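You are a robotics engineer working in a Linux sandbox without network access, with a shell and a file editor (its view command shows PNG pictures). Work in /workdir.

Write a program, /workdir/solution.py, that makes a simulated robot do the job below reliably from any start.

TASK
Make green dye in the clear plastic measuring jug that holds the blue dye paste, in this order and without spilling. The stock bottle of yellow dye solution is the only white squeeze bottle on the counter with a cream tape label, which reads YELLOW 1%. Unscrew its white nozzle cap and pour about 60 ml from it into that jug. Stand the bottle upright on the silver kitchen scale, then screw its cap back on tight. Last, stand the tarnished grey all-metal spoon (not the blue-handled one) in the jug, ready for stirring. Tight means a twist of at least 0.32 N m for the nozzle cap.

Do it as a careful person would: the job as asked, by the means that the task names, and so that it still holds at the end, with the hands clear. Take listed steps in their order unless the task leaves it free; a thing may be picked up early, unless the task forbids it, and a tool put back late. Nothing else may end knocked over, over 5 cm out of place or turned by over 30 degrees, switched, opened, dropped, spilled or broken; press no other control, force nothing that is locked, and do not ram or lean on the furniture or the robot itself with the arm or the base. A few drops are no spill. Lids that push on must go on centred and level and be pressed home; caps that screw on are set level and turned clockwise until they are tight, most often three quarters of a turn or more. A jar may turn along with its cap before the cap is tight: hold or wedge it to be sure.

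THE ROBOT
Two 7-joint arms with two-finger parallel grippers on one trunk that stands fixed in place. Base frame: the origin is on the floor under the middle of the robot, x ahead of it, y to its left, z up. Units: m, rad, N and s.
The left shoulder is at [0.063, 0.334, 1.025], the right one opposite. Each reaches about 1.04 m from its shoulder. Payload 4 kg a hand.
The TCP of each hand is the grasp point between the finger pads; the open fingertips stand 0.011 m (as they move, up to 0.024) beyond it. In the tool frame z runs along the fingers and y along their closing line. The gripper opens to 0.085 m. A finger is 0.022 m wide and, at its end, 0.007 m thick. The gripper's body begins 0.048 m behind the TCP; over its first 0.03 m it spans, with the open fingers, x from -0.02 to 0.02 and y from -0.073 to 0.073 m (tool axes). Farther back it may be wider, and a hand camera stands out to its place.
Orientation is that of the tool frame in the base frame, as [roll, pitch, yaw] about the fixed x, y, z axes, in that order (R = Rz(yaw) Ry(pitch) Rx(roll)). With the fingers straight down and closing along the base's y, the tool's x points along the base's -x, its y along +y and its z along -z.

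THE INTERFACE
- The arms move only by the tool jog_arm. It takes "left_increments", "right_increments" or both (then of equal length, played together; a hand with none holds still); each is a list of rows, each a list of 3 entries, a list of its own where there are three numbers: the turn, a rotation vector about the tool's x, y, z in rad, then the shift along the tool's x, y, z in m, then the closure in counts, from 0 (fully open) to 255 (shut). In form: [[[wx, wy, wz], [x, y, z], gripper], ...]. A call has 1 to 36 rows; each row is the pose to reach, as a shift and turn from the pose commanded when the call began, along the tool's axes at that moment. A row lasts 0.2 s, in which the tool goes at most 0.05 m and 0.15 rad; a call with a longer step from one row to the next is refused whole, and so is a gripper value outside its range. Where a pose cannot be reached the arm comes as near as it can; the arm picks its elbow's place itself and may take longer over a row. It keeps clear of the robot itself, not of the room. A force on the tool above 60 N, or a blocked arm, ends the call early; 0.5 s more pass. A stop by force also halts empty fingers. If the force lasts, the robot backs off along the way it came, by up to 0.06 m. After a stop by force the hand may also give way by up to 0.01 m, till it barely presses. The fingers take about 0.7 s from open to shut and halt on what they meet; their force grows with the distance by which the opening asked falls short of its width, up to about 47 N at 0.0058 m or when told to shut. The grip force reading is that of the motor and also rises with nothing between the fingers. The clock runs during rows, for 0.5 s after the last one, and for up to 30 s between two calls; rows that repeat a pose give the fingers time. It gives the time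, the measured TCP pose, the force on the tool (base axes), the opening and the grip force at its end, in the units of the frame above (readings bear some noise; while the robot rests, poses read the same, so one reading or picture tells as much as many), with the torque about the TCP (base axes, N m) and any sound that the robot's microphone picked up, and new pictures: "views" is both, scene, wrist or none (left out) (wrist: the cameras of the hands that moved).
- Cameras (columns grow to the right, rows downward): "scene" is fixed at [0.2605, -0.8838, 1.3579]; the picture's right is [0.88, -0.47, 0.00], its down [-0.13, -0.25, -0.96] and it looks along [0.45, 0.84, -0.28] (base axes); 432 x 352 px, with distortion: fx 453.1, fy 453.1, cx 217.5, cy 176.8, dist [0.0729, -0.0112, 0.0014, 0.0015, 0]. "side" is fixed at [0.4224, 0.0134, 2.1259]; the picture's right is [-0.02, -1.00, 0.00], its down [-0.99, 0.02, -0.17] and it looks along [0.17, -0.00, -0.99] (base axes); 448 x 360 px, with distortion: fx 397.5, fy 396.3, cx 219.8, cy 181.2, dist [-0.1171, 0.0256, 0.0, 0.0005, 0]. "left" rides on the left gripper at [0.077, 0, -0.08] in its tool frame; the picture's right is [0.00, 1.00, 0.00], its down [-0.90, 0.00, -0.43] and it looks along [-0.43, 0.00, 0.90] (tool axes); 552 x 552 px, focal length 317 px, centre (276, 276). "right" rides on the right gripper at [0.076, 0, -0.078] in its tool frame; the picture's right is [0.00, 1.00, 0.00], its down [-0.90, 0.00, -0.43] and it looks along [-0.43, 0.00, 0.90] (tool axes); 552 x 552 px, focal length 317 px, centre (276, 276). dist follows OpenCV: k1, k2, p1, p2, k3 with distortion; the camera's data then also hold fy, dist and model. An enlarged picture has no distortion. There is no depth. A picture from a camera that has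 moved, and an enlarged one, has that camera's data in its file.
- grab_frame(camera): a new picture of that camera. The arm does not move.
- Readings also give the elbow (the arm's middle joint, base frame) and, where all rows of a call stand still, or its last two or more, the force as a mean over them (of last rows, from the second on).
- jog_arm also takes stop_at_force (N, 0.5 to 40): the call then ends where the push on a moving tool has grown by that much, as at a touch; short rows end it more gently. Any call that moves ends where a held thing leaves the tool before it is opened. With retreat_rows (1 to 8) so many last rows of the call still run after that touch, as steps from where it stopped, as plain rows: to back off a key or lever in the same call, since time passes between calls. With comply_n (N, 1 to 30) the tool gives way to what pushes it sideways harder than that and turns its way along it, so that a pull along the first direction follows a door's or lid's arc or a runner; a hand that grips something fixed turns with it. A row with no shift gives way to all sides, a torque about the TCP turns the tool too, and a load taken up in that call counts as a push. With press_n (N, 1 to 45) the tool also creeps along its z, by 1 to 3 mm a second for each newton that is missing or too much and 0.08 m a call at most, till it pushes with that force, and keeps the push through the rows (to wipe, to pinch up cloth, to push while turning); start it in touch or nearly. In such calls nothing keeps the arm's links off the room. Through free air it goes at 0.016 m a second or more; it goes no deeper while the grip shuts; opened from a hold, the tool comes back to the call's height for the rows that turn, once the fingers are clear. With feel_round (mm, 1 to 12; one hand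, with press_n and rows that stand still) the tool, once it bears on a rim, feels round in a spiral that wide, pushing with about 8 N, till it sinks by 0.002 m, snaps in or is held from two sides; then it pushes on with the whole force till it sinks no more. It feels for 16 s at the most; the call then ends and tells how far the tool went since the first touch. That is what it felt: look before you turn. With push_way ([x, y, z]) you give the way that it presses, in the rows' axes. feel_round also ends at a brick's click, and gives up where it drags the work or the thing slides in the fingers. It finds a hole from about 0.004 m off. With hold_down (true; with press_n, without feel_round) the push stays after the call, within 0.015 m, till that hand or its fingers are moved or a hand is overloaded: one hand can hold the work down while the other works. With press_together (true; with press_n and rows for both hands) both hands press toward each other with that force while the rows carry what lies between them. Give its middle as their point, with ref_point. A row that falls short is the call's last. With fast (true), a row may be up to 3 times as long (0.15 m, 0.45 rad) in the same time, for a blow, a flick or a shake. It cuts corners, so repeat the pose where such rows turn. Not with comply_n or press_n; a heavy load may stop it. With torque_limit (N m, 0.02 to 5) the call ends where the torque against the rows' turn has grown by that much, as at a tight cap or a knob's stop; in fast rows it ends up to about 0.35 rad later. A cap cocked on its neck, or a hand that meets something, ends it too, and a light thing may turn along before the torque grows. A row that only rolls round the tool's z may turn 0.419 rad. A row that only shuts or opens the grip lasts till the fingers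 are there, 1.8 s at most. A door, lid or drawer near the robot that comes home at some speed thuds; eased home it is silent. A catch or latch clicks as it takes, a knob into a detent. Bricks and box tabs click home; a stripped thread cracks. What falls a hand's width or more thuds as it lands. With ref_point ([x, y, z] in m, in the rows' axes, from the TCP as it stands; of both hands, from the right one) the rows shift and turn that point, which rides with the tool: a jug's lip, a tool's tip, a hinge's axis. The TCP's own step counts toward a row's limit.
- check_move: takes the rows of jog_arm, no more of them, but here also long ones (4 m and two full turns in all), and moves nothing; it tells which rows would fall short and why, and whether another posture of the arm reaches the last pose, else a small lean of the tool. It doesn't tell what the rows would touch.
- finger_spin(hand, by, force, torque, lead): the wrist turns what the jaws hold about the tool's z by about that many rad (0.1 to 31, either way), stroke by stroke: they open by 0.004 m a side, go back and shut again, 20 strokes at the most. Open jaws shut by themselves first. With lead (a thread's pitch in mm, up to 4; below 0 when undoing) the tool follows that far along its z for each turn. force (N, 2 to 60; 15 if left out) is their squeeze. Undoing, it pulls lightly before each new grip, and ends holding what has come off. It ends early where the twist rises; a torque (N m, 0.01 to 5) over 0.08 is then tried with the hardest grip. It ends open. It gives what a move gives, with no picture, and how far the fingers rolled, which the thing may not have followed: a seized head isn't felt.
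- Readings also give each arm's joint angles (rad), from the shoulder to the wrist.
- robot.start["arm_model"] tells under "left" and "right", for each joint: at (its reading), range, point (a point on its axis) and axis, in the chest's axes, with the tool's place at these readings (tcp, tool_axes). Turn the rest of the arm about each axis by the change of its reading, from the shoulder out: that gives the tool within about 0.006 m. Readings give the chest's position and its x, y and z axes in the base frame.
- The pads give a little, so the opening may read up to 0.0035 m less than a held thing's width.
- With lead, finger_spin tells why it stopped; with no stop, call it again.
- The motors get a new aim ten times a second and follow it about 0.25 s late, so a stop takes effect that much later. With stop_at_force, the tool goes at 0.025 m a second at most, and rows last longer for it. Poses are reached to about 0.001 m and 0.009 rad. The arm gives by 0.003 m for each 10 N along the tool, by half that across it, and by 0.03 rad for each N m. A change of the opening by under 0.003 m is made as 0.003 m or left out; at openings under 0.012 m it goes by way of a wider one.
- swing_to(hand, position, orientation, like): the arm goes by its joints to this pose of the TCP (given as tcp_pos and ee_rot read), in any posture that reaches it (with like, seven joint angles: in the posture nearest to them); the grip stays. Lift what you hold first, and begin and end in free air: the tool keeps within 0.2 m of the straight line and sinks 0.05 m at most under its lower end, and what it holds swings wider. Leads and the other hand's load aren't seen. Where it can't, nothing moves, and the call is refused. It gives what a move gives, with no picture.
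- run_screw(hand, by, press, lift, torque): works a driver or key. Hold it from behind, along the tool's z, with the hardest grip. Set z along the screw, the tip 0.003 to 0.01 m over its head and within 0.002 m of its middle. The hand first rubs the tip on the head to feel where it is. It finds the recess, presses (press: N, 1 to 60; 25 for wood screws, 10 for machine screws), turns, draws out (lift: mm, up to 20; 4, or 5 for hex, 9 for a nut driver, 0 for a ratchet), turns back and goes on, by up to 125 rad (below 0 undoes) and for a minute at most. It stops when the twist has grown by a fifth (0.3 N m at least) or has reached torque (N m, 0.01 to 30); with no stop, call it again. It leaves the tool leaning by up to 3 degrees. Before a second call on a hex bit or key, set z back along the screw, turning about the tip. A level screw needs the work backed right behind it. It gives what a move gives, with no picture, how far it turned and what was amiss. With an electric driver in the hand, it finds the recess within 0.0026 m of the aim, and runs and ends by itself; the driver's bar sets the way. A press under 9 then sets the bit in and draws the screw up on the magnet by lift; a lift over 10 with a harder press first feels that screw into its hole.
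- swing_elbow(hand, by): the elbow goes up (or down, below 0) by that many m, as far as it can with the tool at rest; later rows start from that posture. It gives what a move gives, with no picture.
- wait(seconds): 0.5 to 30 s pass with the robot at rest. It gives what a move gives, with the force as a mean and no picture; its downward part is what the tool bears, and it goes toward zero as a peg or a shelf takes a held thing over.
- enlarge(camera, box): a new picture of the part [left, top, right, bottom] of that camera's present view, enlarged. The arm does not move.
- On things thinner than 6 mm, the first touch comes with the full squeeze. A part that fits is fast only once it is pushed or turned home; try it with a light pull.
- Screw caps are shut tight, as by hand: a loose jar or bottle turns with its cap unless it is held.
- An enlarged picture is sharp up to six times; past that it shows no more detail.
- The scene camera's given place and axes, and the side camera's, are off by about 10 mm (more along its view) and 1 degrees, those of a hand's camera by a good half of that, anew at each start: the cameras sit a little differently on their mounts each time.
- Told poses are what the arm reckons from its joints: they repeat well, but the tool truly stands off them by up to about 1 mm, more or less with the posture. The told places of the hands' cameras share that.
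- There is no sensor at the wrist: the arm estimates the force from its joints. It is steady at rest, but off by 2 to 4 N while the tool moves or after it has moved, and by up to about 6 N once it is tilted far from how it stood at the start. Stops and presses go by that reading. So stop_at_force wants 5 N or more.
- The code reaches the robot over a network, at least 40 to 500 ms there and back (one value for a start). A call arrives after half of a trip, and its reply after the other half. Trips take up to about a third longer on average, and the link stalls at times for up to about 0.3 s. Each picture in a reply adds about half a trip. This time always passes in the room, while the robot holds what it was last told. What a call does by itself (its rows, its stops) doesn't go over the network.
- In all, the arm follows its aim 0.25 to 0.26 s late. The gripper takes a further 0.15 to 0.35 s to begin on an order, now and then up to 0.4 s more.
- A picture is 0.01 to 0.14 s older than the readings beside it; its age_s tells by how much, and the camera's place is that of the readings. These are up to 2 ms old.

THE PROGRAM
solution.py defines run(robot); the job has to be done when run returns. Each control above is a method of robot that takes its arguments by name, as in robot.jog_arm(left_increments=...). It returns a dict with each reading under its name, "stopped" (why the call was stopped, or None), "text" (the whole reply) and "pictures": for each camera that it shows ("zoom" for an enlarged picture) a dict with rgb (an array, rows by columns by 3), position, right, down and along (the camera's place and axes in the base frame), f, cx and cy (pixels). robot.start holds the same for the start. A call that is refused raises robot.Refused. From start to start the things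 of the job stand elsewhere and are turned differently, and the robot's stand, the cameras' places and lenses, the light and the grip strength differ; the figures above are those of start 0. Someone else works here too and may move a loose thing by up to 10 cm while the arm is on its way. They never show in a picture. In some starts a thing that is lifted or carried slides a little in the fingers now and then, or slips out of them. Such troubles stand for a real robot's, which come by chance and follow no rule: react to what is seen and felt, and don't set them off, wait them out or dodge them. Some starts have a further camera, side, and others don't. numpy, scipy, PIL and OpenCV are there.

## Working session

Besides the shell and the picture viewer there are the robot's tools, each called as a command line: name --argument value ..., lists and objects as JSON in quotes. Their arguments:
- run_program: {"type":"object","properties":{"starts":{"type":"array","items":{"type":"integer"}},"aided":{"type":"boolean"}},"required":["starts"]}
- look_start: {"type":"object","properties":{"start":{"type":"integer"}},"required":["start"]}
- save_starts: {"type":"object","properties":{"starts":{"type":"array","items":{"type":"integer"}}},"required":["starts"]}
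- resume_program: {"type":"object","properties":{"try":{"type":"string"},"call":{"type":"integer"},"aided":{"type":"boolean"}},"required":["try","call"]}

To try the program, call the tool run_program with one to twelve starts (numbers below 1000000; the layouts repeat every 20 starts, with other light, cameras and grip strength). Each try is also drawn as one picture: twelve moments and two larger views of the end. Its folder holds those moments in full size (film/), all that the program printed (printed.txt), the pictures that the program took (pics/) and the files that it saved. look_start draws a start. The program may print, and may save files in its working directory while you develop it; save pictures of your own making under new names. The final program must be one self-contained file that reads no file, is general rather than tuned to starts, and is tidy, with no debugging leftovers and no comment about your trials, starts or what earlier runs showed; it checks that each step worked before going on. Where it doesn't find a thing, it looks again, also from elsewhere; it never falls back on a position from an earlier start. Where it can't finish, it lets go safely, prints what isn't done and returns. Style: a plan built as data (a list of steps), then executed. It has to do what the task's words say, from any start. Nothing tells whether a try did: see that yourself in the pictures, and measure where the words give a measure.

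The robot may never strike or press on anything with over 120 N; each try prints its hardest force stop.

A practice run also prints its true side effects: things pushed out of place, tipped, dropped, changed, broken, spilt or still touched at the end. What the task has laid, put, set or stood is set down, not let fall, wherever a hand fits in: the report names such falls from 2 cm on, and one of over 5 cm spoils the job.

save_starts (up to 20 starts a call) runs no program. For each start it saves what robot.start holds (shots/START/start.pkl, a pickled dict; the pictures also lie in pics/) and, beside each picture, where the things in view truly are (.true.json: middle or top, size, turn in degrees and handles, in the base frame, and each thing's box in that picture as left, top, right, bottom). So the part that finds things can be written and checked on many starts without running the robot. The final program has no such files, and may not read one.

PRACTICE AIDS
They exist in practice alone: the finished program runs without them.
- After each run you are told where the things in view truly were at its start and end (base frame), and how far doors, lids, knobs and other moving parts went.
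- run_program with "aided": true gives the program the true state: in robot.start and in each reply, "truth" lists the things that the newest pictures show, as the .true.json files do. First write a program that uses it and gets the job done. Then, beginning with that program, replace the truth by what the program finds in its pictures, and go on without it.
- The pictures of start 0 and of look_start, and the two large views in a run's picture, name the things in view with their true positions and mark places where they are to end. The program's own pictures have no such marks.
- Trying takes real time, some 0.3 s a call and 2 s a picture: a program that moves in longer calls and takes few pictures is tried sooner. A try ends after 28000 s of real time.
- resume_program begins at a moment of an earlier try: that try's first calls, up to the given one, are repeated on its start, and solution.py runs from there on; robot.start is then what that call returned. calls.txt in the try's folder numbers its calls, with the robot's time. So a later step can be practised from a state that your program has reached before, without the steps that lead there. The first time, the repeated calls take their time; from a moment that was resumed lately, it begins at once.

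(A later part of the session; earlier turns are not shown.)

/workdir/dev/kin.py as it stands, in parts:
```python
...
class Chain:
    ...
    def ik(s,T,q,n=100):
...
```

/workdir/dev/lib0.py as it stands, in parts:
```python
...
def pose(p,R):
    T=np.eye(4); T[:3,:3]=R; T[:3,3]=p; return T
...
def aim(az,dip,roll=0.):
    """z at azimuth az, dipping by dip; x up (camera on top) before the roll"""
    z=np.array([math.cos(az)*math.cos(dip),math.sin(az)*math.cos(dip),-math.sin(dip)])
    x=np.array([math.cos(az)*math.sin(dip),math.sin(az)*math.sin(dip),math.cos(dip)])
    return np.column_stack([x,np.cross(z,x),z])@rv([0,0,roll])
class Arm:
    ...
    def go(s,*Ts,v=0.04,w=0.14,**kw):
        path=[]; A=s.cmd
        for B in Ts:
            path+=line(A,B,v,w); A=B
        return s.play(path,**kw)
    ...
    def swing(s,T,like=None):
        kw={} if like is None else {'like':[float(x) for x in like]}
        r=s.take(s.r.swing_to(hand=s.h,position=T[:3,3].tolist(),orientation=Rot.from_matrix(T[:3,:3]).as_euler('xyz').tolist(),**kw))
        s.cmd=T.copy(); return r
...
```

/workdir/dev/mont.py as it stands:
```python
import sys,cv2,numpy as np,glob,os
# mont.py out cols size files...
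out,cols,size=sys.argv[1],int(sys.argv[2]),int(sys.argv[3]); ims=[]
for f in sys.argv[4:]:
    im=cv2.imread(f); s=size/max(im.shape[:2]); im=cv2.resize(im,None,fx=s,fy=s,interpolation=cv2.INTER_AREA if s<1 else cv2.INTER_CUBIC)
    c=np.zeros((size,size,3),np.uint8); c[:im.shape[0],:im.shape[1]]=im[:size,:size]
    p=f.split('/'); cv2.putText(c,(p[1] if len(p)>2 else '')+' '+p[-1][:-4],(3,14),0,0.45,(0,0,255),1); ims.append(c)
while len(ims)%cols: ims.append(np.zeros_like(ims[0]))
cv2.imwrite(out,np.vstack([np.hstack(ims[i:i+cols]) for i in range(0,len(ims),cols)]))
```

run_program --starts '[0]' --aided true

```text
start 0: the program ran to its end; ended at 47 s after 29 calls; force stops 0; side effects: none; picture: runs/011_start0/film.png
truly, at the start (base frame, m): dye stock bottle middle [0.744, -0.221, 0.981], turned -11.0 degrees; plastic measuring jug middle [0.665, -0.011, 0.956], turned -149.0 degrees; kitchen scale pan top [0.748, -0.35, 0.918], turned -90.0 degrees; tarnished spoon middle [0.665, 0.417, 0.904], turned -87.0 degrees; mixing jug top [0.65, -0.02, 0.904], turned -149.0 degrees; ringed tablespoon measure middle [0.698, 0.044, 0.905], turned 166.0 degrees; blue-handled spoon middle [0.662, 0.205, 0.906], turned 73.0 degrees
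truly, at the end (base frame, m): dye stock bottle middle [0.744, -0.221, 0.981], turned -11.0 degrees; plastic measuring jug middle [0.665, -0.011, 0.956], turned -149.0 degrees; kitchen scale pan top [0.748, -0.35, 0.918], turned -90.0 degrees; tarnished spoon middle [0.668, -0.031, 0.979], turned 150.0 degrees; mixing jug top [0.65, -0.02, 0.904], turned -149.0 degrees; ringed tablespoon measure middle [0.698, 0.044, 0.905], turned 166.0 degrees; spoon ring middle [0.753, 0.042, 0.912], turned to -0.0 degrees (shut -40.0, open 40.0); teaspoon measure middle [0.732, 0.065, 0.902], turned 97.0 degrees; nozzle cap middle [0.744, -0.221, 1.068], turned -11.0 degrees; blue-handled spoon middle [0.662, 0.205, 0.906], turned 73.0 degrees; eighth-teaspoon measure middle [0.803, 0.06, 0.903], turned to -0.0 degrees (shut -70.0, open 70.0); half-teaspoon measure middle [0.811, -0.013, 0.902], turned 40.0 degrees; kitchen scale tare button middle [0.644, -0.405, 0.919], slid to -0.0 (shut 0.0, open 0.002); narrow powder spatula middle [0.841, -0.12, 0.904], turned -87.0 degrees; paper towel middle [0.857, -0.14, 0.9], its own corners [[0.769, -0.056, 0.9], [0.796, -0.245, 0.9], [0.945, -0.223, 0.9], [0.918, -0.035, 0.9]], 100% lying open; wide powder spatula middle [0.868, -0.126, 0.904], turned -85.0 degrees
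truly, parts that move: kitchen scale tare button slides from 0 (shut) to 2 (open) mm: -0 at the start, -0 to -0 on the way, -0 at the end; spoon ring turns from -40 (shut) to 40 (open) degrees: -0 at the start, -0 to -0 on the way, -0 at the end; eighth-teaspoon measure turns from -70 (shut) to 70 (open) degrees: -0 at the start, -0 to -0 on the way, -0 at the end
 [-0.6  0.9 -0.3] 0.0248 [0.6618 0.4789 0.9264] [-0.091  0.852  0.374  0.965 -0.283  1.37  -1.22 ] ([0.665, 0.417, 0.904], -87.0, 0, [0.9, 0.909])
down0.0  [-0.7  0.8  0.4] 0.0248 [0.6618 0.4788 0.924 ] [-0.091  0.852  0.374  0.969 -0.284  1.363 -1.218] ([0.665, 0.417, 0.904], -87.0, 0, [0.9, 0.909])
down-0.002  [-0.6  1.   2. ] 0.0248 [0.662  0.4789 0.9237] [-0.089  0.852  0.374  0.97  -0.284  1.361 -1.218] ([0.665, 0.417, 0.904], -87.0, 0, [0.9, 0.909])
down-0.004  [-1.6  1.   5.5] 0.0248 [0.662  0.4789 0.9237] [-0.089  0.852  0.374  0.97  -0.284  1.361 -1.218] ([0.665, 0.417, 0.904], -87.0, 0, [0.9, 0.909])
up  [-0.4  1.3  1.3] 0.0248 [0.6619 0.4789 0.9237] [-0.089  0.853  0.374  0.969 -0.284  1.363 -1.218] ([0.665, 0.417, 0.904], -87.0, 0, [0.9, 0.909])
shut  [-0.1  0.9  2.9] 0.0164 [0.662  0.4788 0.9241] [-0.089  0.852  0.374  0.969 -0.284  1.363 -1.218] ([0.665, 0.417, 0.905], -87.0, 0, [0.9, 0.909])
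lift  [-1.6  2.  -0.7] 0.0164 [0.6615 0.4793 0.9744] [-0.101  0.826  0.379  0.859 -0.274  1.497 -1.236] ([0.665, 0.417, 0.955], -87.0, 0, [0.95, 0.959])
back  [-1.9  1.  -0.9] 0.0164 [0.5814 0.4785 1.0997] [-0.098  0.585  0.401  0.906 -0.218  1.686 -1.208] ([0.585, 0.416, 1.08], -87.0, 0, [1.075, 1.084])
over  [-1.1  0.2 -0.5] 0.0155 [ 0.6916 -0.0436  1.1925] [ 0.415  0.41  -0.19   1.333  0.241  0.414 -0.188] ([0.68, -0.038, 1.134], 150.0, 59, [1.052, 1.217])
in  [ 0.6 -0.8  1.3] 0.0155 [ 0.6907 -0.0437  1.057 ] [ 0.548  0.513  0.014  1.616  0.288  0.014 -0.297] ([0.68, -0.038, 0.999], 150.0, 59, [0.916, 1.081])
in0.009  [-1.1  0.8  0.6] 0.0155 [ 0.6932 -0.0445  1.051 ] [ 0.55   0.525  0.021  1.618  0.286  0.002 -0.298] ([0.682, -0.039, 0.993], 150.0, 59, [0.91, 1.075])
in0.006  [-1.3  0.   0.8] 0.0155 [ 0.693  -0.0447  1.0481] [ 0.559  0.529  0.031  1.621  0.284 -0.007 -0.3  ] ([0.682, -0.039, 0.99], 150.0, 59, [0.907, 1.072])
in0.004  [-2.   1.2  0.6] 0.0155 [ 0.6927 -0.0448  1.0462] [ 0.56   0.531  0.033  1.625  0.284 -0.012 -0.3  ] ([0.682, -0.039, 0.988], 150.0, 59, [0.906, 1.071])
in0.002  [-1.8  1.6  1.9] 0.0155 [ 0.6929 -0.0449  1.0454] [ 0.56   0.532  0.035  1.627  0.283 -0.016 -0.3  ] ([0.682, -0.039, 0.987], 150.0, 59, [0.905, 1.07])
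open  [0.5 0.1 0.5] 0.0284 [ 0.6926 -0.0448  1.044 ] [ 0.562  0.534  0.037  1.628  0.283 -0.017 -0.3  ] ([0.668, -0.031, 0.979], 150.0, 50, [0.904, 1.054])
away  [-0.1 -0.9  1. ] 0.0284 [ 0.6197 -0.0026  1.0985] [ 0.548  0.291  0.01   1.817  0.279  0.035 -0.288] ([0.668, -0.031, 0.979], 150.0, 50, [0.904, 1.054])
```

```bash
cd /workdir; P=runs/011_start0/pics; head -12 runs/011_start0/printed.txt | cut -c1-200; python3 dev/mont.py m.png 4 400 $(ls $P/*.png | grep -v -e 000_ -e scene -e right | tail -12)
```

```text
[-0.1162  0.819   0.3638  0.7834 -0.2628  1.5729 -1.2535] 5.2688880704309015e-06
pre  [0.  0.6 0.7] 0.0248 [0.6616 0.479  1.0001] [-0.108  0.82   0.384  0.785 -0.278  1.573 -1.244] ([0.665, 0.417, 0.904], -87.0, 0, [0.9, 0.909])
down  [-1.   0.6  1.4] 0.0248 [0.6622 0.4786 0.9348] [-0.091  0.846  0.375  0.948 -0.283  1.391 -1.222] ([0.665, 0.417, 0.904], -87.0, 0, [0.9, 0.909])
down0.004  [-0.5  0.4 -0.2] 0.0244 [0.6621 0.4788 0.9282] [-0.091  0.85   0.374  0.96  -0.283  1.375 -1.22 ] ([0.665, 0.417, 0.904], -87.0, 0, [0.9, 0.909])
down0.002  [-0.6  0.9 -0.3] 0.0248 [0.6618 0.4789 0.9264] [-0.091  0.852  0.374  0.965 -0.283  1.37  -1.22 ] ([0.665, 0.417, 0.904], -87.0, 0, [0.9, 0.909])
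down0.0  [-0.7  0.8  0.4] 0.0248 [0.6618 0.4788 0.924 ] [-0.091  0.852  0.374  0.969 -0.284  1.363 -1.218] ([0.665, 0.417, 0.904], -87.0, 0, [0.9, 0.909])
down-0.002  [-0.6  1.   2. ] 0.0248 [0.662  0.4789 0.9237] [-0.089  0.852  0.374  0.97  -0.284  1.361 -1.218] ([0.665, 0.417, 0.904], -87.0, 0, [0.9, 0.909])
down-0.004  [-1.6  1.   5.5] 0.0248 [0.662  0.4789 0.9237] [-0.089  0.852  0.374  0.97  -0.284  1.361 -1.218] ([0.665, 0.417, 0.904], -87.0, 0, [0.9, 0.909])
up  [-0.4  1.3  1.3] 0.0248 [0.6619 0.4789 0.9237] [-0.089  0.853  0.374  0.969 -0.284  1.363 -1.218] ([0.665, 0.417, 0.904], -87.0, 0, [0.9, 0.909])
shut  [-0.1  0.9  2.9] 0.0164 [0.662  0.4788 0.9241] [-0.089  0.852  0.374  0.969 -0.284  1.363 -1.218] ([0.665, 0.417, 0.905], -87.0, 0, [0.9, 0.909])
lift  [-1.6  2.  -0.7] 0.0164 [0.6615 0.4793 0.9744] [-0.101  0.826  0.379  0.859 -0.274  1.497 -1.236] ([0.665, 0.417, 0.955], -87.0, 0, [0.95, 0.959])
back  [-1.9  1.  -0.9] 0.0164 [0.5814 0.4785 1.0997] [-0.098  0.585  0.401  0.906 -0.218  1.686 -1.208] ([0.585, 0.416, 1.08], -87.0, 0, [1.075, 1.084])
```

View /workdir/m.png

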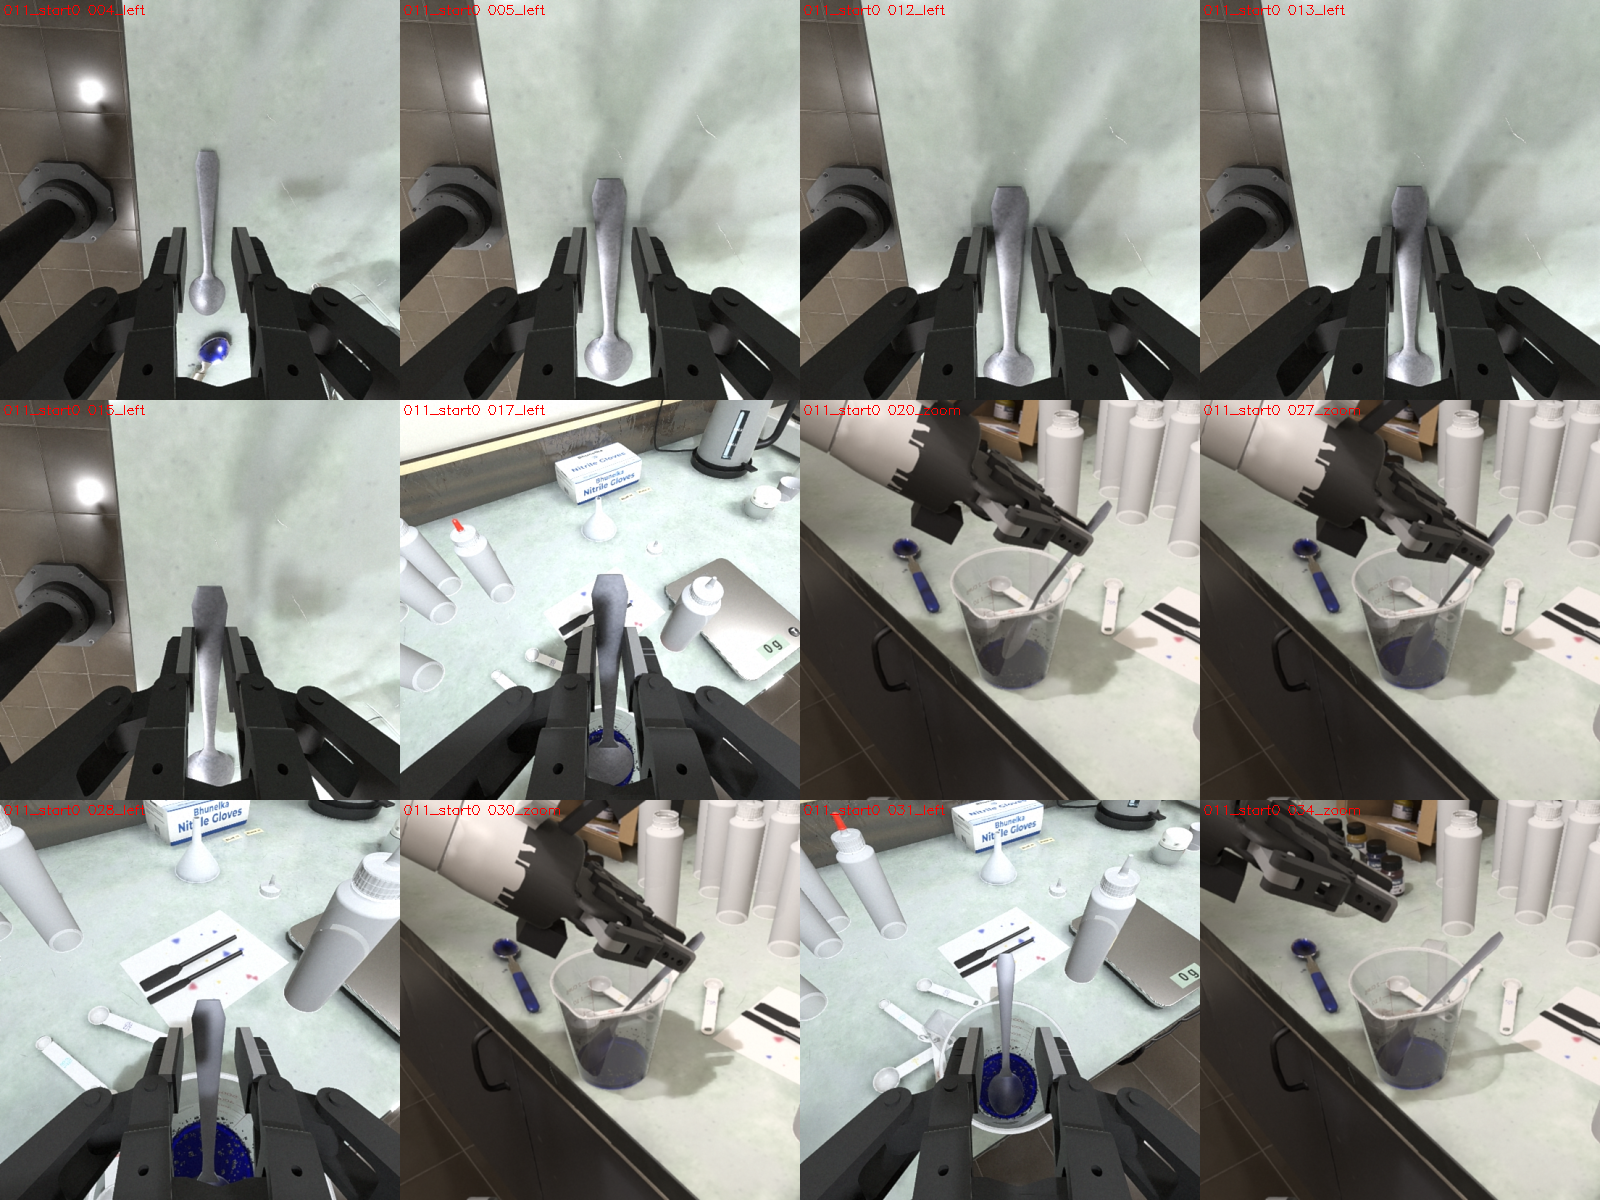

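```bash
cd /workdir
cat > solution.py <<'EOF'
import sys; sys.path.insert(0,'/workdir/dev')
from kin import *
d=math.radians
VIEWS={'right':[((0.42,-0.22,1.17),0,20,0),((0.54,-0.22,1.19),-40,65,0),((0.56,-0.30,1.20),20,75,0),((0.62,-0.42,1.19),80,45,0),((0.48,-0.42,1.20),25,40,-35)],
       'left':[((0.50,0.45,1.19),35,65,0),((0.55,0.33,1.19),-10,70,0),((0.62,0.22,1.19),-80,45,0),((0.55,0.06,1.19),-20,70,0),((0.42,0.10,1.18),-20,25,30)]}
def run(robot):
    out={'start':robot.start,'views':[]}
    for h in ('right','left'):
        A=Arm(robot,h); K=Chain(robot.start,h)
        for i,(p,az,dip,roll) in enumerate(VIEWS[h]):
            T=pose(p,aim(d(az),d(dip),d(roll)))
            if i==0:
                q,e=K.ik(T,[0,0.2,0,1.7,0,0.5,0]); A.swing(T,q); r=A.go(T,views='wrist')
            else: r=A.go(T,views='wrist')
            c=r['pictures'][h]; out['views'].append((h,A.T.copy(),c,r.get('truth')))
            print(h,i,A.q,np.round(A.T[:3,3]-p,4),np.round(A.T[:3,:3].T@(c['position']-A.T[:3,3]),4),np.round(A.T[:3,:3].T@c['along'],4))
    pickle.dump(out,open('survey.pkl','wb'))
EOF
```

```text
(no output)
```

run_program --starts '[0]' --aided true

```text
start 0: the program ran to its end; ended at 43 s after 12 calls; force stops 0; side effects: none; picture: runs/012_start0/film.png
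truly, at the start (base frame, m): dye stock bottle middle [0.744, -0.221, 0.981], turned -11.0 degrees; plastic measuring jug middle [0.665, -0.011, 0.956], turned -149.0 degrees; kitchen scale pan top [0.748, -0.35, 0.918], turned -90.0 degrees; tarnished spoon middle [0.665, 0.417, 0.904], turned -87.0 degrees; mixing jug top [0.65, -0.02, 0.904], turned -149.0 degrees; ringed tablespoon measure middle [0.698, 0.044, 0.905], turned 166.0 degrees; blue-handled spoon middle [0.662, 0.205, 0.906], turned 73.0 degrees
truly, at the end (base frame, m): dye stock bottle middle [0.744, -0.221, 0.981], turned -11.0 degrees; plastic measuring jug middle [0.665, -0.011, 0.956], turned -149.0 degrees; kitchen scale pan top [0.748, -0.35, 0.918], turned -90.0 degrees; tarnished spoon middle [0.665, 0.417, 0.904], turned -87.0 degrees; mixing jug top [0.65, -0.02, 0.904], turned -149.0 degrees; kitchen scale tare button middle [0.644, -0.405, 0.919], slid to -0.0 (shut 0.0, open 0.002); nozzle cap middle [0.744, -0.221, 1.068], turned -11.0 degrees; blue-handled spoon middle [0.662, 0.205, 0.906], turned 73.0 degrees; ringed tablespoon measure middle [0.698, 0.044, 0.905], turned 166.0 degrees; kitchen scale middle [0.73, -0.35, 0.909], turned -90.0 degrees; teaspoon measure middle [0.732, 0.065, 0.902], turned 97.0 degrees; spoon ring middle [0.753, 0.042, 0.912], turned to -0.0 degrees (shut -40.0, open 40.0)
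truly, parts that move: kitchen scale tare button slides from 0 (shut) to 2 (open) mm: -0 at the start, -0 to -0 on the way, -0 at the end; spoon ring turns from -40 (shut) to 40 (open) degrees: -0 at the start, -0 to -0 on the way, -0 at the end; dial turns from 0 (shut) to 355 (open) degrees: 0 at the start, 0 to 0 on the way, 0 at the end; eighth-teaspoon measure turns from -70 (shut) to 70 (open) degrees: -0 at the start, -0 to -0 on the way, -0 at the end
right 0 [-0.347 -0.602 -0.632  2.384  0.534  0.103 -0.916] [ 0.0001 -0.0001  0.0002] [ 0.0762  0.0002 -0.0787] [-0.4299 -0.0017  0.9029]
right 1 [-0.141  0.443 -1.079  1.138  0.838  1.724 -1.431] [-0.0001  0.      0.0002] [ 0.0758  0.0005 -0.0785] [-0.4303 -0.0014  0.9027]
right 2 [-0.651  0.604 -1.492  1.033  0.703  1.703 -0.175] [ 0.0001  0.0003 -0.0002] [ 0.0755  0.0001 -0.0788] [-0.4285 -0.001   0.9035]
right 3 [-0.721  1.063 -1.82   0.436  0.674  1.981  1.18 ] [ 0.0002 -0.0002 -0.0004] [ 0.0758 -0.0006 -0.0785] [-4.288e-01  9.000e-04  9.035e-01]
right 4 [-1.688  0.916 -2.224  1.773  0.773  1.054  0.571] [-0.0003  0.0005  0.0003] [ 0.0758  0.     -0.0785] [-0.429   0.      0.9033]
left 0 [ 0.131  0.047  0.288  1.443  0.183  1.26  -0.476] [ 0.0001 -0.0003  0.0003] [ 0.0766  0.0014 -0.0795] [-4.280e-01 -7.000e-04  9.038e-01]
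left 1 [ 0.045  0.178  0.122  1.255 -0.105  1.374  0.251] [ 0.0002 -0.0002  0.0008] [ 0.0773  0.0008 -0.0793] [-0.4299 -0.0021  0.9028]
left 2 [-0.272  0.557 -0.145  0.937 -0.71   1.616  1.496] [0.     0.0004 0.0008] [ 0.0774 -0.0002 -0.0787] [-0.4313 -0.0018  0.9023]
left 3 [ 0.742  0.353  0.342  1.037 -0.087  1.415 -0.096] [-0.0007 -0.0003  0.    ] [ 0.0779  0.0005 -0.0792] [-4.305e-01 -8.000e-04  9.025e-01]
left 4 [ 0.553 -0.318 -0.262  2.248  1.236  0.396 -0.967] [-0.0006  0.0006 -0.0005] [ 0.0772  0.0005 -0.0789] [-0.4315 -0.0019  0.9021]
```

```bash
cd /workdir; P=runs/012_start0/pics; ls runs/012_start0; python3 dev/mont.py m.png 5 330 $(ls $P/*.png | grep -v -e 000_ -e scene)
```

```text
calls.txt
film
film.png
pics
printed.txt
solution.py
survey.pkl
```

View /workdir/m.png

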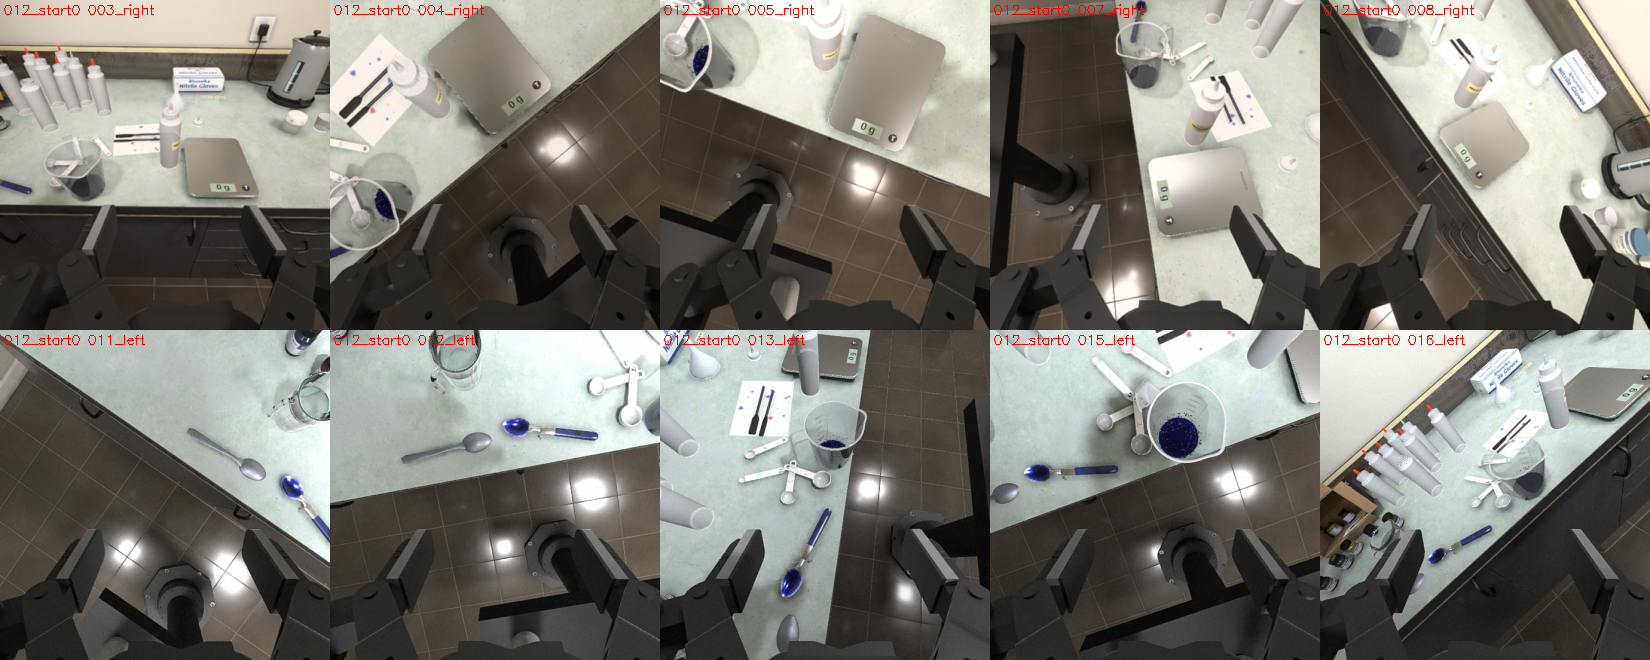

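```bash
cd /workdir; ls; echo; cat dev/lib0.py; echo; cat dev/kin.py; echo; cat dev/exp.py; echo; cat solution.py; ls dev runs
```

```text
dev
m.png
m2.png
m_left.png
m_right.png
m_scene.png
m_side.png
pics
runs
shots
solution.py
start0

import math, json, pickle
import numpy as np, cv2
from scipy.spatial.transform import Rotation as Rot
UP=np.array([0,0,1.])
def pose(p,R):
    T=np.eye(4); T[:3,:3]=R; T[:3,3]=p; return T
def rv(v): return Rot.from_rotvec(v).as_matrix()
def aim(az,dip,roll=0.):
    """z at azimuth az, dipping by dip; x up (camera on top) before the roll"""
    z=np.array([math.cos(az)*math.cos(dip),math.sin(az)*math.cos(dip),-math.sin(dip)])
    x=np.array([math.cos(az)*math.sin(dip),math.sin(az)*math.sin(dip),math.cos(dip)])
    return np.column_stack([x,np.cross(z,x),z])@rv([0,0,roll])
class Arm:
    def __init__(s,robot,hand):
        s.r=robot; s.h=hand; s.grip=0; s.take(robot.start); s.cmd=s.T.copy()
    def take(s,r):
        s.last=r; h=s.h
        if h+'_tcp_pos' in r:
            s.T=pose(r[h+'_tcp_pos'],Rot.from_euler('xyz',r[h+'_ee_rot']).as_matrix())
            s.q=np.array(r[h+'_joint angles']); s.w=r[h+'_grip_width']; s.F=np.array(r[h+'_force']); s.M=np.array(r[h+'_ft_torque'])
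        return r
    def rows(s,Ts,grip):
        I=np.linalg.inv(s.cmd); out=[]
        for T in Ts:
            D=I@T; out.append([Rot.from_matrix(D[:3,:3]).as_rotvec().tolist(),D[:3,3].tolist(),int(grip)])
        return out
    def play(s,Ts,grip=None,views='none',**kw):
        if grip is not None: s.grip=grip
        for i in range(0,len(Ts),36):
            c=Ts[i:i+36]
            r=s.take(s.r.jog_arm(**{s.h+'_increments':s.rows(c,s.grip)},views=views if i+36>=len(Ts) else 'none',**kw))
            if r['stopped']:
                print('STOP',s.h,r['stopped']); s.cmd=s.T.copy(); return r
            s.cmd=c[-1].copy()
        return r
    def go(s,*Ts,v=0.04,w=0.14,**kw):
        path=[]; A=s.cmd
        for B in Ts:
            path+=line(A,B,v,w); A=B
        return s.play(path,**kw)
    def shut(s,g,**kw): return s.play([s.cmd],grip=g,**kw)
    def swing(s,T,like=None):
        kw={} if like is None else {'like':[float(x) for x in like]}
        r=s.take(s.r.swing_to(hand=s.h,position=T[:3,3].tolist(),orientation=Rot.from_matrix(T[:3,:3]).as_euler('xyz').tolist(),**kw))
        s.cmd=T.copy(); return r
    def pic(s):
        return s.r.grab_frame(camera=s.h)['pictures'][s.h]
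def line(A,B,v,w):
    d=B[:3,3]-A[:3,3]; r=Rot.from_matrix(A[:3,:3].T@B[:3,:3]).as_rotvec()
    n=max(1,math.ceil(np.linalg.norm(d)/v),math.ceil(np.linalg.norm(r)/w))
    return [pose(A[:3,3]+d*k/n,A[:3,:3]@rv(r*k/n)) for k in range(1,n+1)]
def truth(r): return {t['name']:t for t in r.get('truth',[])}

import sys; sys.path.insert(0,'/workdir/dev')
from lib0 import *
class Chain:
    def __init__(s,start,h):
        m=start['arm_model'][h]; s.at=np.array(m['at']); s.lo,s.hi=np.array(m['range']).T
        C=np.array(start['chest axes']).T; c=np.array(start['chest position'])
        s.P=np.array(m['point'])@C.T+c; s.A=np.array(m['axis'])@C.T; s.A/=np.linalg.norm(s.A,axis=1)[:,None]
        s.T0=pose(C@m['tcp']+c,Rot.from_matrix(C@np.array(m['tool_axes']).T).as_matrix())
    def fk(s,q):
        R=np.eye(3); t=np.zeros(3); P=[];A=[]
        for i in range(7):
            p=R@s.P[i]+t; a=R@s.A[i]; P.append(p);A.append(a)
            Ri=cv2.Rodrigues(a*(q[i]-s.at[i]))[0]; R=Ri@R; t=Ri@(t-p)+p
        return pose(R@s.T0[:3,3]+t,R@s.T0[:3,:3]),np.array(P),np.array(A)
    def ik(s,T,q,n=100):
        q=np.array(q,float)
        for k in range(n):
            X,P,A=s.fk(q)
            e=np.r_[T[:3,3]-X[:3,3],0.3*Rot.from_matrix(T[:3,:3]@X[:3,:3].T).as_rotvec()]
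            if np.linalg.norm(e)<1e-5: break
            J=np.vstack([np.cross(A,X[:3,3]-P).T,0.3*A.T])
            dq=J.T@np.linalg.solve(J@J.T+1e-4*np.eye(6),e); dq*=min(1,0.3/np.abs(dq).max())
            q=np.clip(q+dq,s.lo,s.hi)
        return q,np.linalg.norm(e)

from kin import *
np.set_printoptions(precision=4,suppress=True,linewidth=170)
d=math.radians
class X:
    def __init__(s,robot):
        s.r=robot; s.L=Arm(robot,'left'); s.R=Arm(robot,'right')
        st0=pickle.load(open('/workdir/shots/0/start.pkl','rb'))
        s.KL=Chain(st0,'left'); s.KR=Chain(st0,'right')
    def st(s,n,r,tr=True):
        L,R=s.L,s.R; L.take(r);R.take(r)
        c=[t for t in r.get('truth',[]) if t['name'] in('nozzle cap','dye stock bottle') and t['foot_top_z'][1]>1]
        print(f"{n:8s} {r['clock']} LF{L.F} Mz{L.M[2]} z{L.T[2,3]} w{L.w}| RF{R.F} Mz{R.M[2]} Mt{R.M@R.T[:3,2]:.2f} z{R.T[2,3]} w{R.w}",(r['stopped'] or '')[:60], [k+':'+str(r[k]) for k in r if 'sound' in k or 'hear' in k] or '',*([(t['centre'],t['yaw'],t['tilt']) for t in c] if tr else []))

import sys; sys.path.insert(0,'/workdir/dev')
from kin import *
d=math.radians
VIEWS={'right':[((0.42,-0.22,1.17),0,20,0),((0.54,-0.22,1.19),-40,65,0),((0.56,-0.30,1.20),20,75,0),((0.62,-0.42,1.19),80,45,0),((0.48,-0.42,1.20),25,40,-35)],
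       'left':[((0.50,0.45,1.19),35,65,0),((0.55,0.33,1.19),-10,70,0),((0.62,0.22,1.19),-80,45,0),((0.55,0.06,1.19),-20,70,0),((0.42,0.10,1.18),-20,25,30)]}
def run(robot):
    out={'start':robot.start,'views':[]}
    for h in ('right','left'):
        A=Arm(robot,h); K=Chain(robot.start,h)
        for i,(p,az,dip,roll) in enumerate(VIEWS[h]):
            T=pose(p,aim(d(az),d(dip),d(roll)))
            if i==0:
                q,e=K.ik(T,[0,0.2,0,1.7,0,0.5,0]); A.swing(T,q); r=A.go(T,views='wrist')
            else: r=A.go(T,views='wrist')
            c=r['pictures'][h]; out['views'].append((h,A.T.copy(),c,r.get('truth')))
            print(h,i,A.q,np.round(A.T[:3,3]-p,4),np.round(A.T[:3,:3].T@(c['position']-A.T[:3,3]),4),np.round(A.T[:3,:3].T@c['along'],4))
    pickle.dump(out,open('survey.pkl','wb'))
dev:
__pycache__
exp.py
kin.py
lib0.py
mont.py

runs:
002_start0
003_start0
004_start0
005_start0
006_start0
007_start0
008_start0
009_start0
010_start0
011_start0
012_start0
```

```bash
cd /workdir; cat shots/0/pics/000_scene.true.json | head -150; ls shots/0/pics; cat dev/mont.py
```

```text
{"time_s": 0.0, "things": [{"name": "dye stock bottle", "centre": [0.744, -0.221, 0.981], "size": [0.051, 0.051, 0.162], "yaw": -11.0, "tilt": 0, "foot_top_z": [0.9, 1.061], "box": [266, 198, 295, 283]}, {"name": "plastic measuring jug", "centre": [0.665, -0.011, 0.956], "size": [0.146, 0.111, 0.112], "yaw": -149.0, "tilt": 0, "foot_top_z": [0.9, 1.012], "box": [167, 192, 219, 256]}, {"name": "kitchen scale pan", "top": [0.748, -0.35, 0.918], "size": [0.146, 0.14], "yaw": -90.0}, {"name": "tarnished spoon", "centre": [0.665, 0.417, 0.904], "size": [0.188, 0.039, 0.009], "yaw": -87.0, "tilt": 0, "foot_top_z": [0.9, 0.909], "box": [127, 184, 155, 202]}, {"name": "mixing jug", "top":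 [0.65, -0.02, 0.904], "size": [0.056, 0.056], "yaw": -149.0}, {"name": "ringed tablespoon measure", "centre": [0.698, 0.044, 0.905], "size": [0.118, 0.041, 0.016], "yaw": 166.0, "tilt": 6, "foot_top_z": [0.89, 0.92], "box": [178, 225, 225, 237]}, {"name": "blue-handled spoon", "centre": [0.662, 0.205, 0.906], "size": [0.19, 0.036, 0.011], "yaw": 73.0, "tilt": 0, "foot_top_z": [0.9, 0.911], "box": [155, 200, 169, 228]}]}000_left.json
000_left.png
000_left.true.json
000_right.json
000_right.png
000_right.true.json
000_scene.json
000_scene.png
000_scene.true.json
000_side.json
000_side.png
000_side.true.json
import sys,cv2,numpy as np,glob,os
# mont.py out cols size files...
out,cols,size=sys.argv[1],int(sys.argv[2]),int(sys.argv[3]); ims=[]
for f in sys.argv[4:]:
    im=cv2.imread(f); s=size/max(im.shape[:2]); im=cv2.resize(im,None,fx=s,fy=s,interpolation=cv2.INTER_AREA if s<1 else cv2.INTER_CUBIC)
    c=np.zeros((size,size,3),np.uint8); c[:im.shape[0],:im.shape[1]]=im[:size,:size]
    p=f.split('/'); cv2.putText(c,(p[1] if len(p)>2 else '')+' '+p[-1][:-4],(3,14),0,0.45,(0,0,255),1); ims.append(c)
while len(ims)%cols: ims.append(np.zeros_like(ims[0]))
cv2.imwrite(out,np.vstack([np.hstack(ims[i:i+cols]) for i in range(0,len(ims),cols)]))
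```

```bash
cd /workdir; ls runs/012_start0 runs/012_start0/pics; python dev/mont.py m.png 4 420 $(ls runs/012_start0/pics/*.png | grep -v 000_ | head -12); cat runs/012_start0/printed.txt
```

```text
runs/012_start0:
calls.txt
film
film.png
pics
printed.txt
solution.py
survey.pkl

runs/012_start0/pics:
000_left.json
000_left.png
000_right.json
000_right.png
000_scene.json
000_scene.png
000_side.json
000_side.png
003_right.json
003_right.png
004_right.json
004_right.png
005_right.json
005_right.png
007_right.json
007_right.png
008_right.json
008_right.png
011_left.json
011_left.png
012_left.json
012_left.png
013_left.json
013_left.png
015_left.json
015_left.png
016_left.json
016_left.png
right 0 [-0.347 -0.602 -0.632  2.384  0.534  0.103 -0.916] [ 0.0001 -0.0001  0.0002] [ 0.0762  0.0002 -0.0787] [-0.4299 -0.0017  0.9029]
right 1 [-0.141  0.443 -1.079  1.138  0.838  1.724 -1.431] [-0.0001  0.      0.0002] [ 0.0758  0.0005 -0.0785] [-0.4303 -0.0014  0.9027]
right 2 [-0.651  0.604 -1.492  1.033  0.703  1.703 -0.175] [ 0.0001  0.0003 -0.0002] [ 0.0755  0.0001 -0.0788] [-0.4285 -0.001   0.9035]
right 3 [-0.721  1.063 -1.82   0.436  0.674  1.981  1.18 ] [ 0.0002 -0.0002 -0.0004] [ 0.0758 -0.0006 -0.0785] [-4.288e-01  9.000e-04  9.035e-01]
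right 4 [-1.688  0.916 -2.224  1.773  0.773  1.054  0.571] [-0.0003  0.0005  0.0003] [ 0.0758  0.     -0.0785] [-0.429   0.      0.9033]
left 0 [ 0.131  0.047  0.288  1.443  0.183  1.26  -0.476] [ 0.0001 -0.0003  0.0003] [ 0.0766  0.0014 -0.0795] [-4.280e-01 -7.000e-04  9.038e-01]
left 1 [ 0.045  0.178  0.122  1.255 -0.105  1.374  0.251] [ 0.0002 -0.0002  0.0008] [ 0.0773  0.0008 -0.0793] [-0.4299 -0.0021  0.9028]
left 2 [-0.272  0.557 -0.145  0.937 -0.71   1.616  1.496] [0.     0.0004 0.0008] [ 0.0774 -0.0002 -0.0787] [-0.4313 -0.0018  0.9023]
left 3 [ 0.742  0.353  0.342  1.037 -0.087  1.415 -0.096] [-0.0007 -0.0003  0.    ] [ 0.0779  0.0005 -0.0792] [-4.305e-01 -8.000e-04  9.025e-01]
left 4 [ 0.553 -0.318 -0.262  2.248  1.236  0.396 -0.967] [-0.0006  0.0006 -0.0005] [ 0.0772  0.0005 -0.0789] [-0.4315 -0.0019  0.9021]
```

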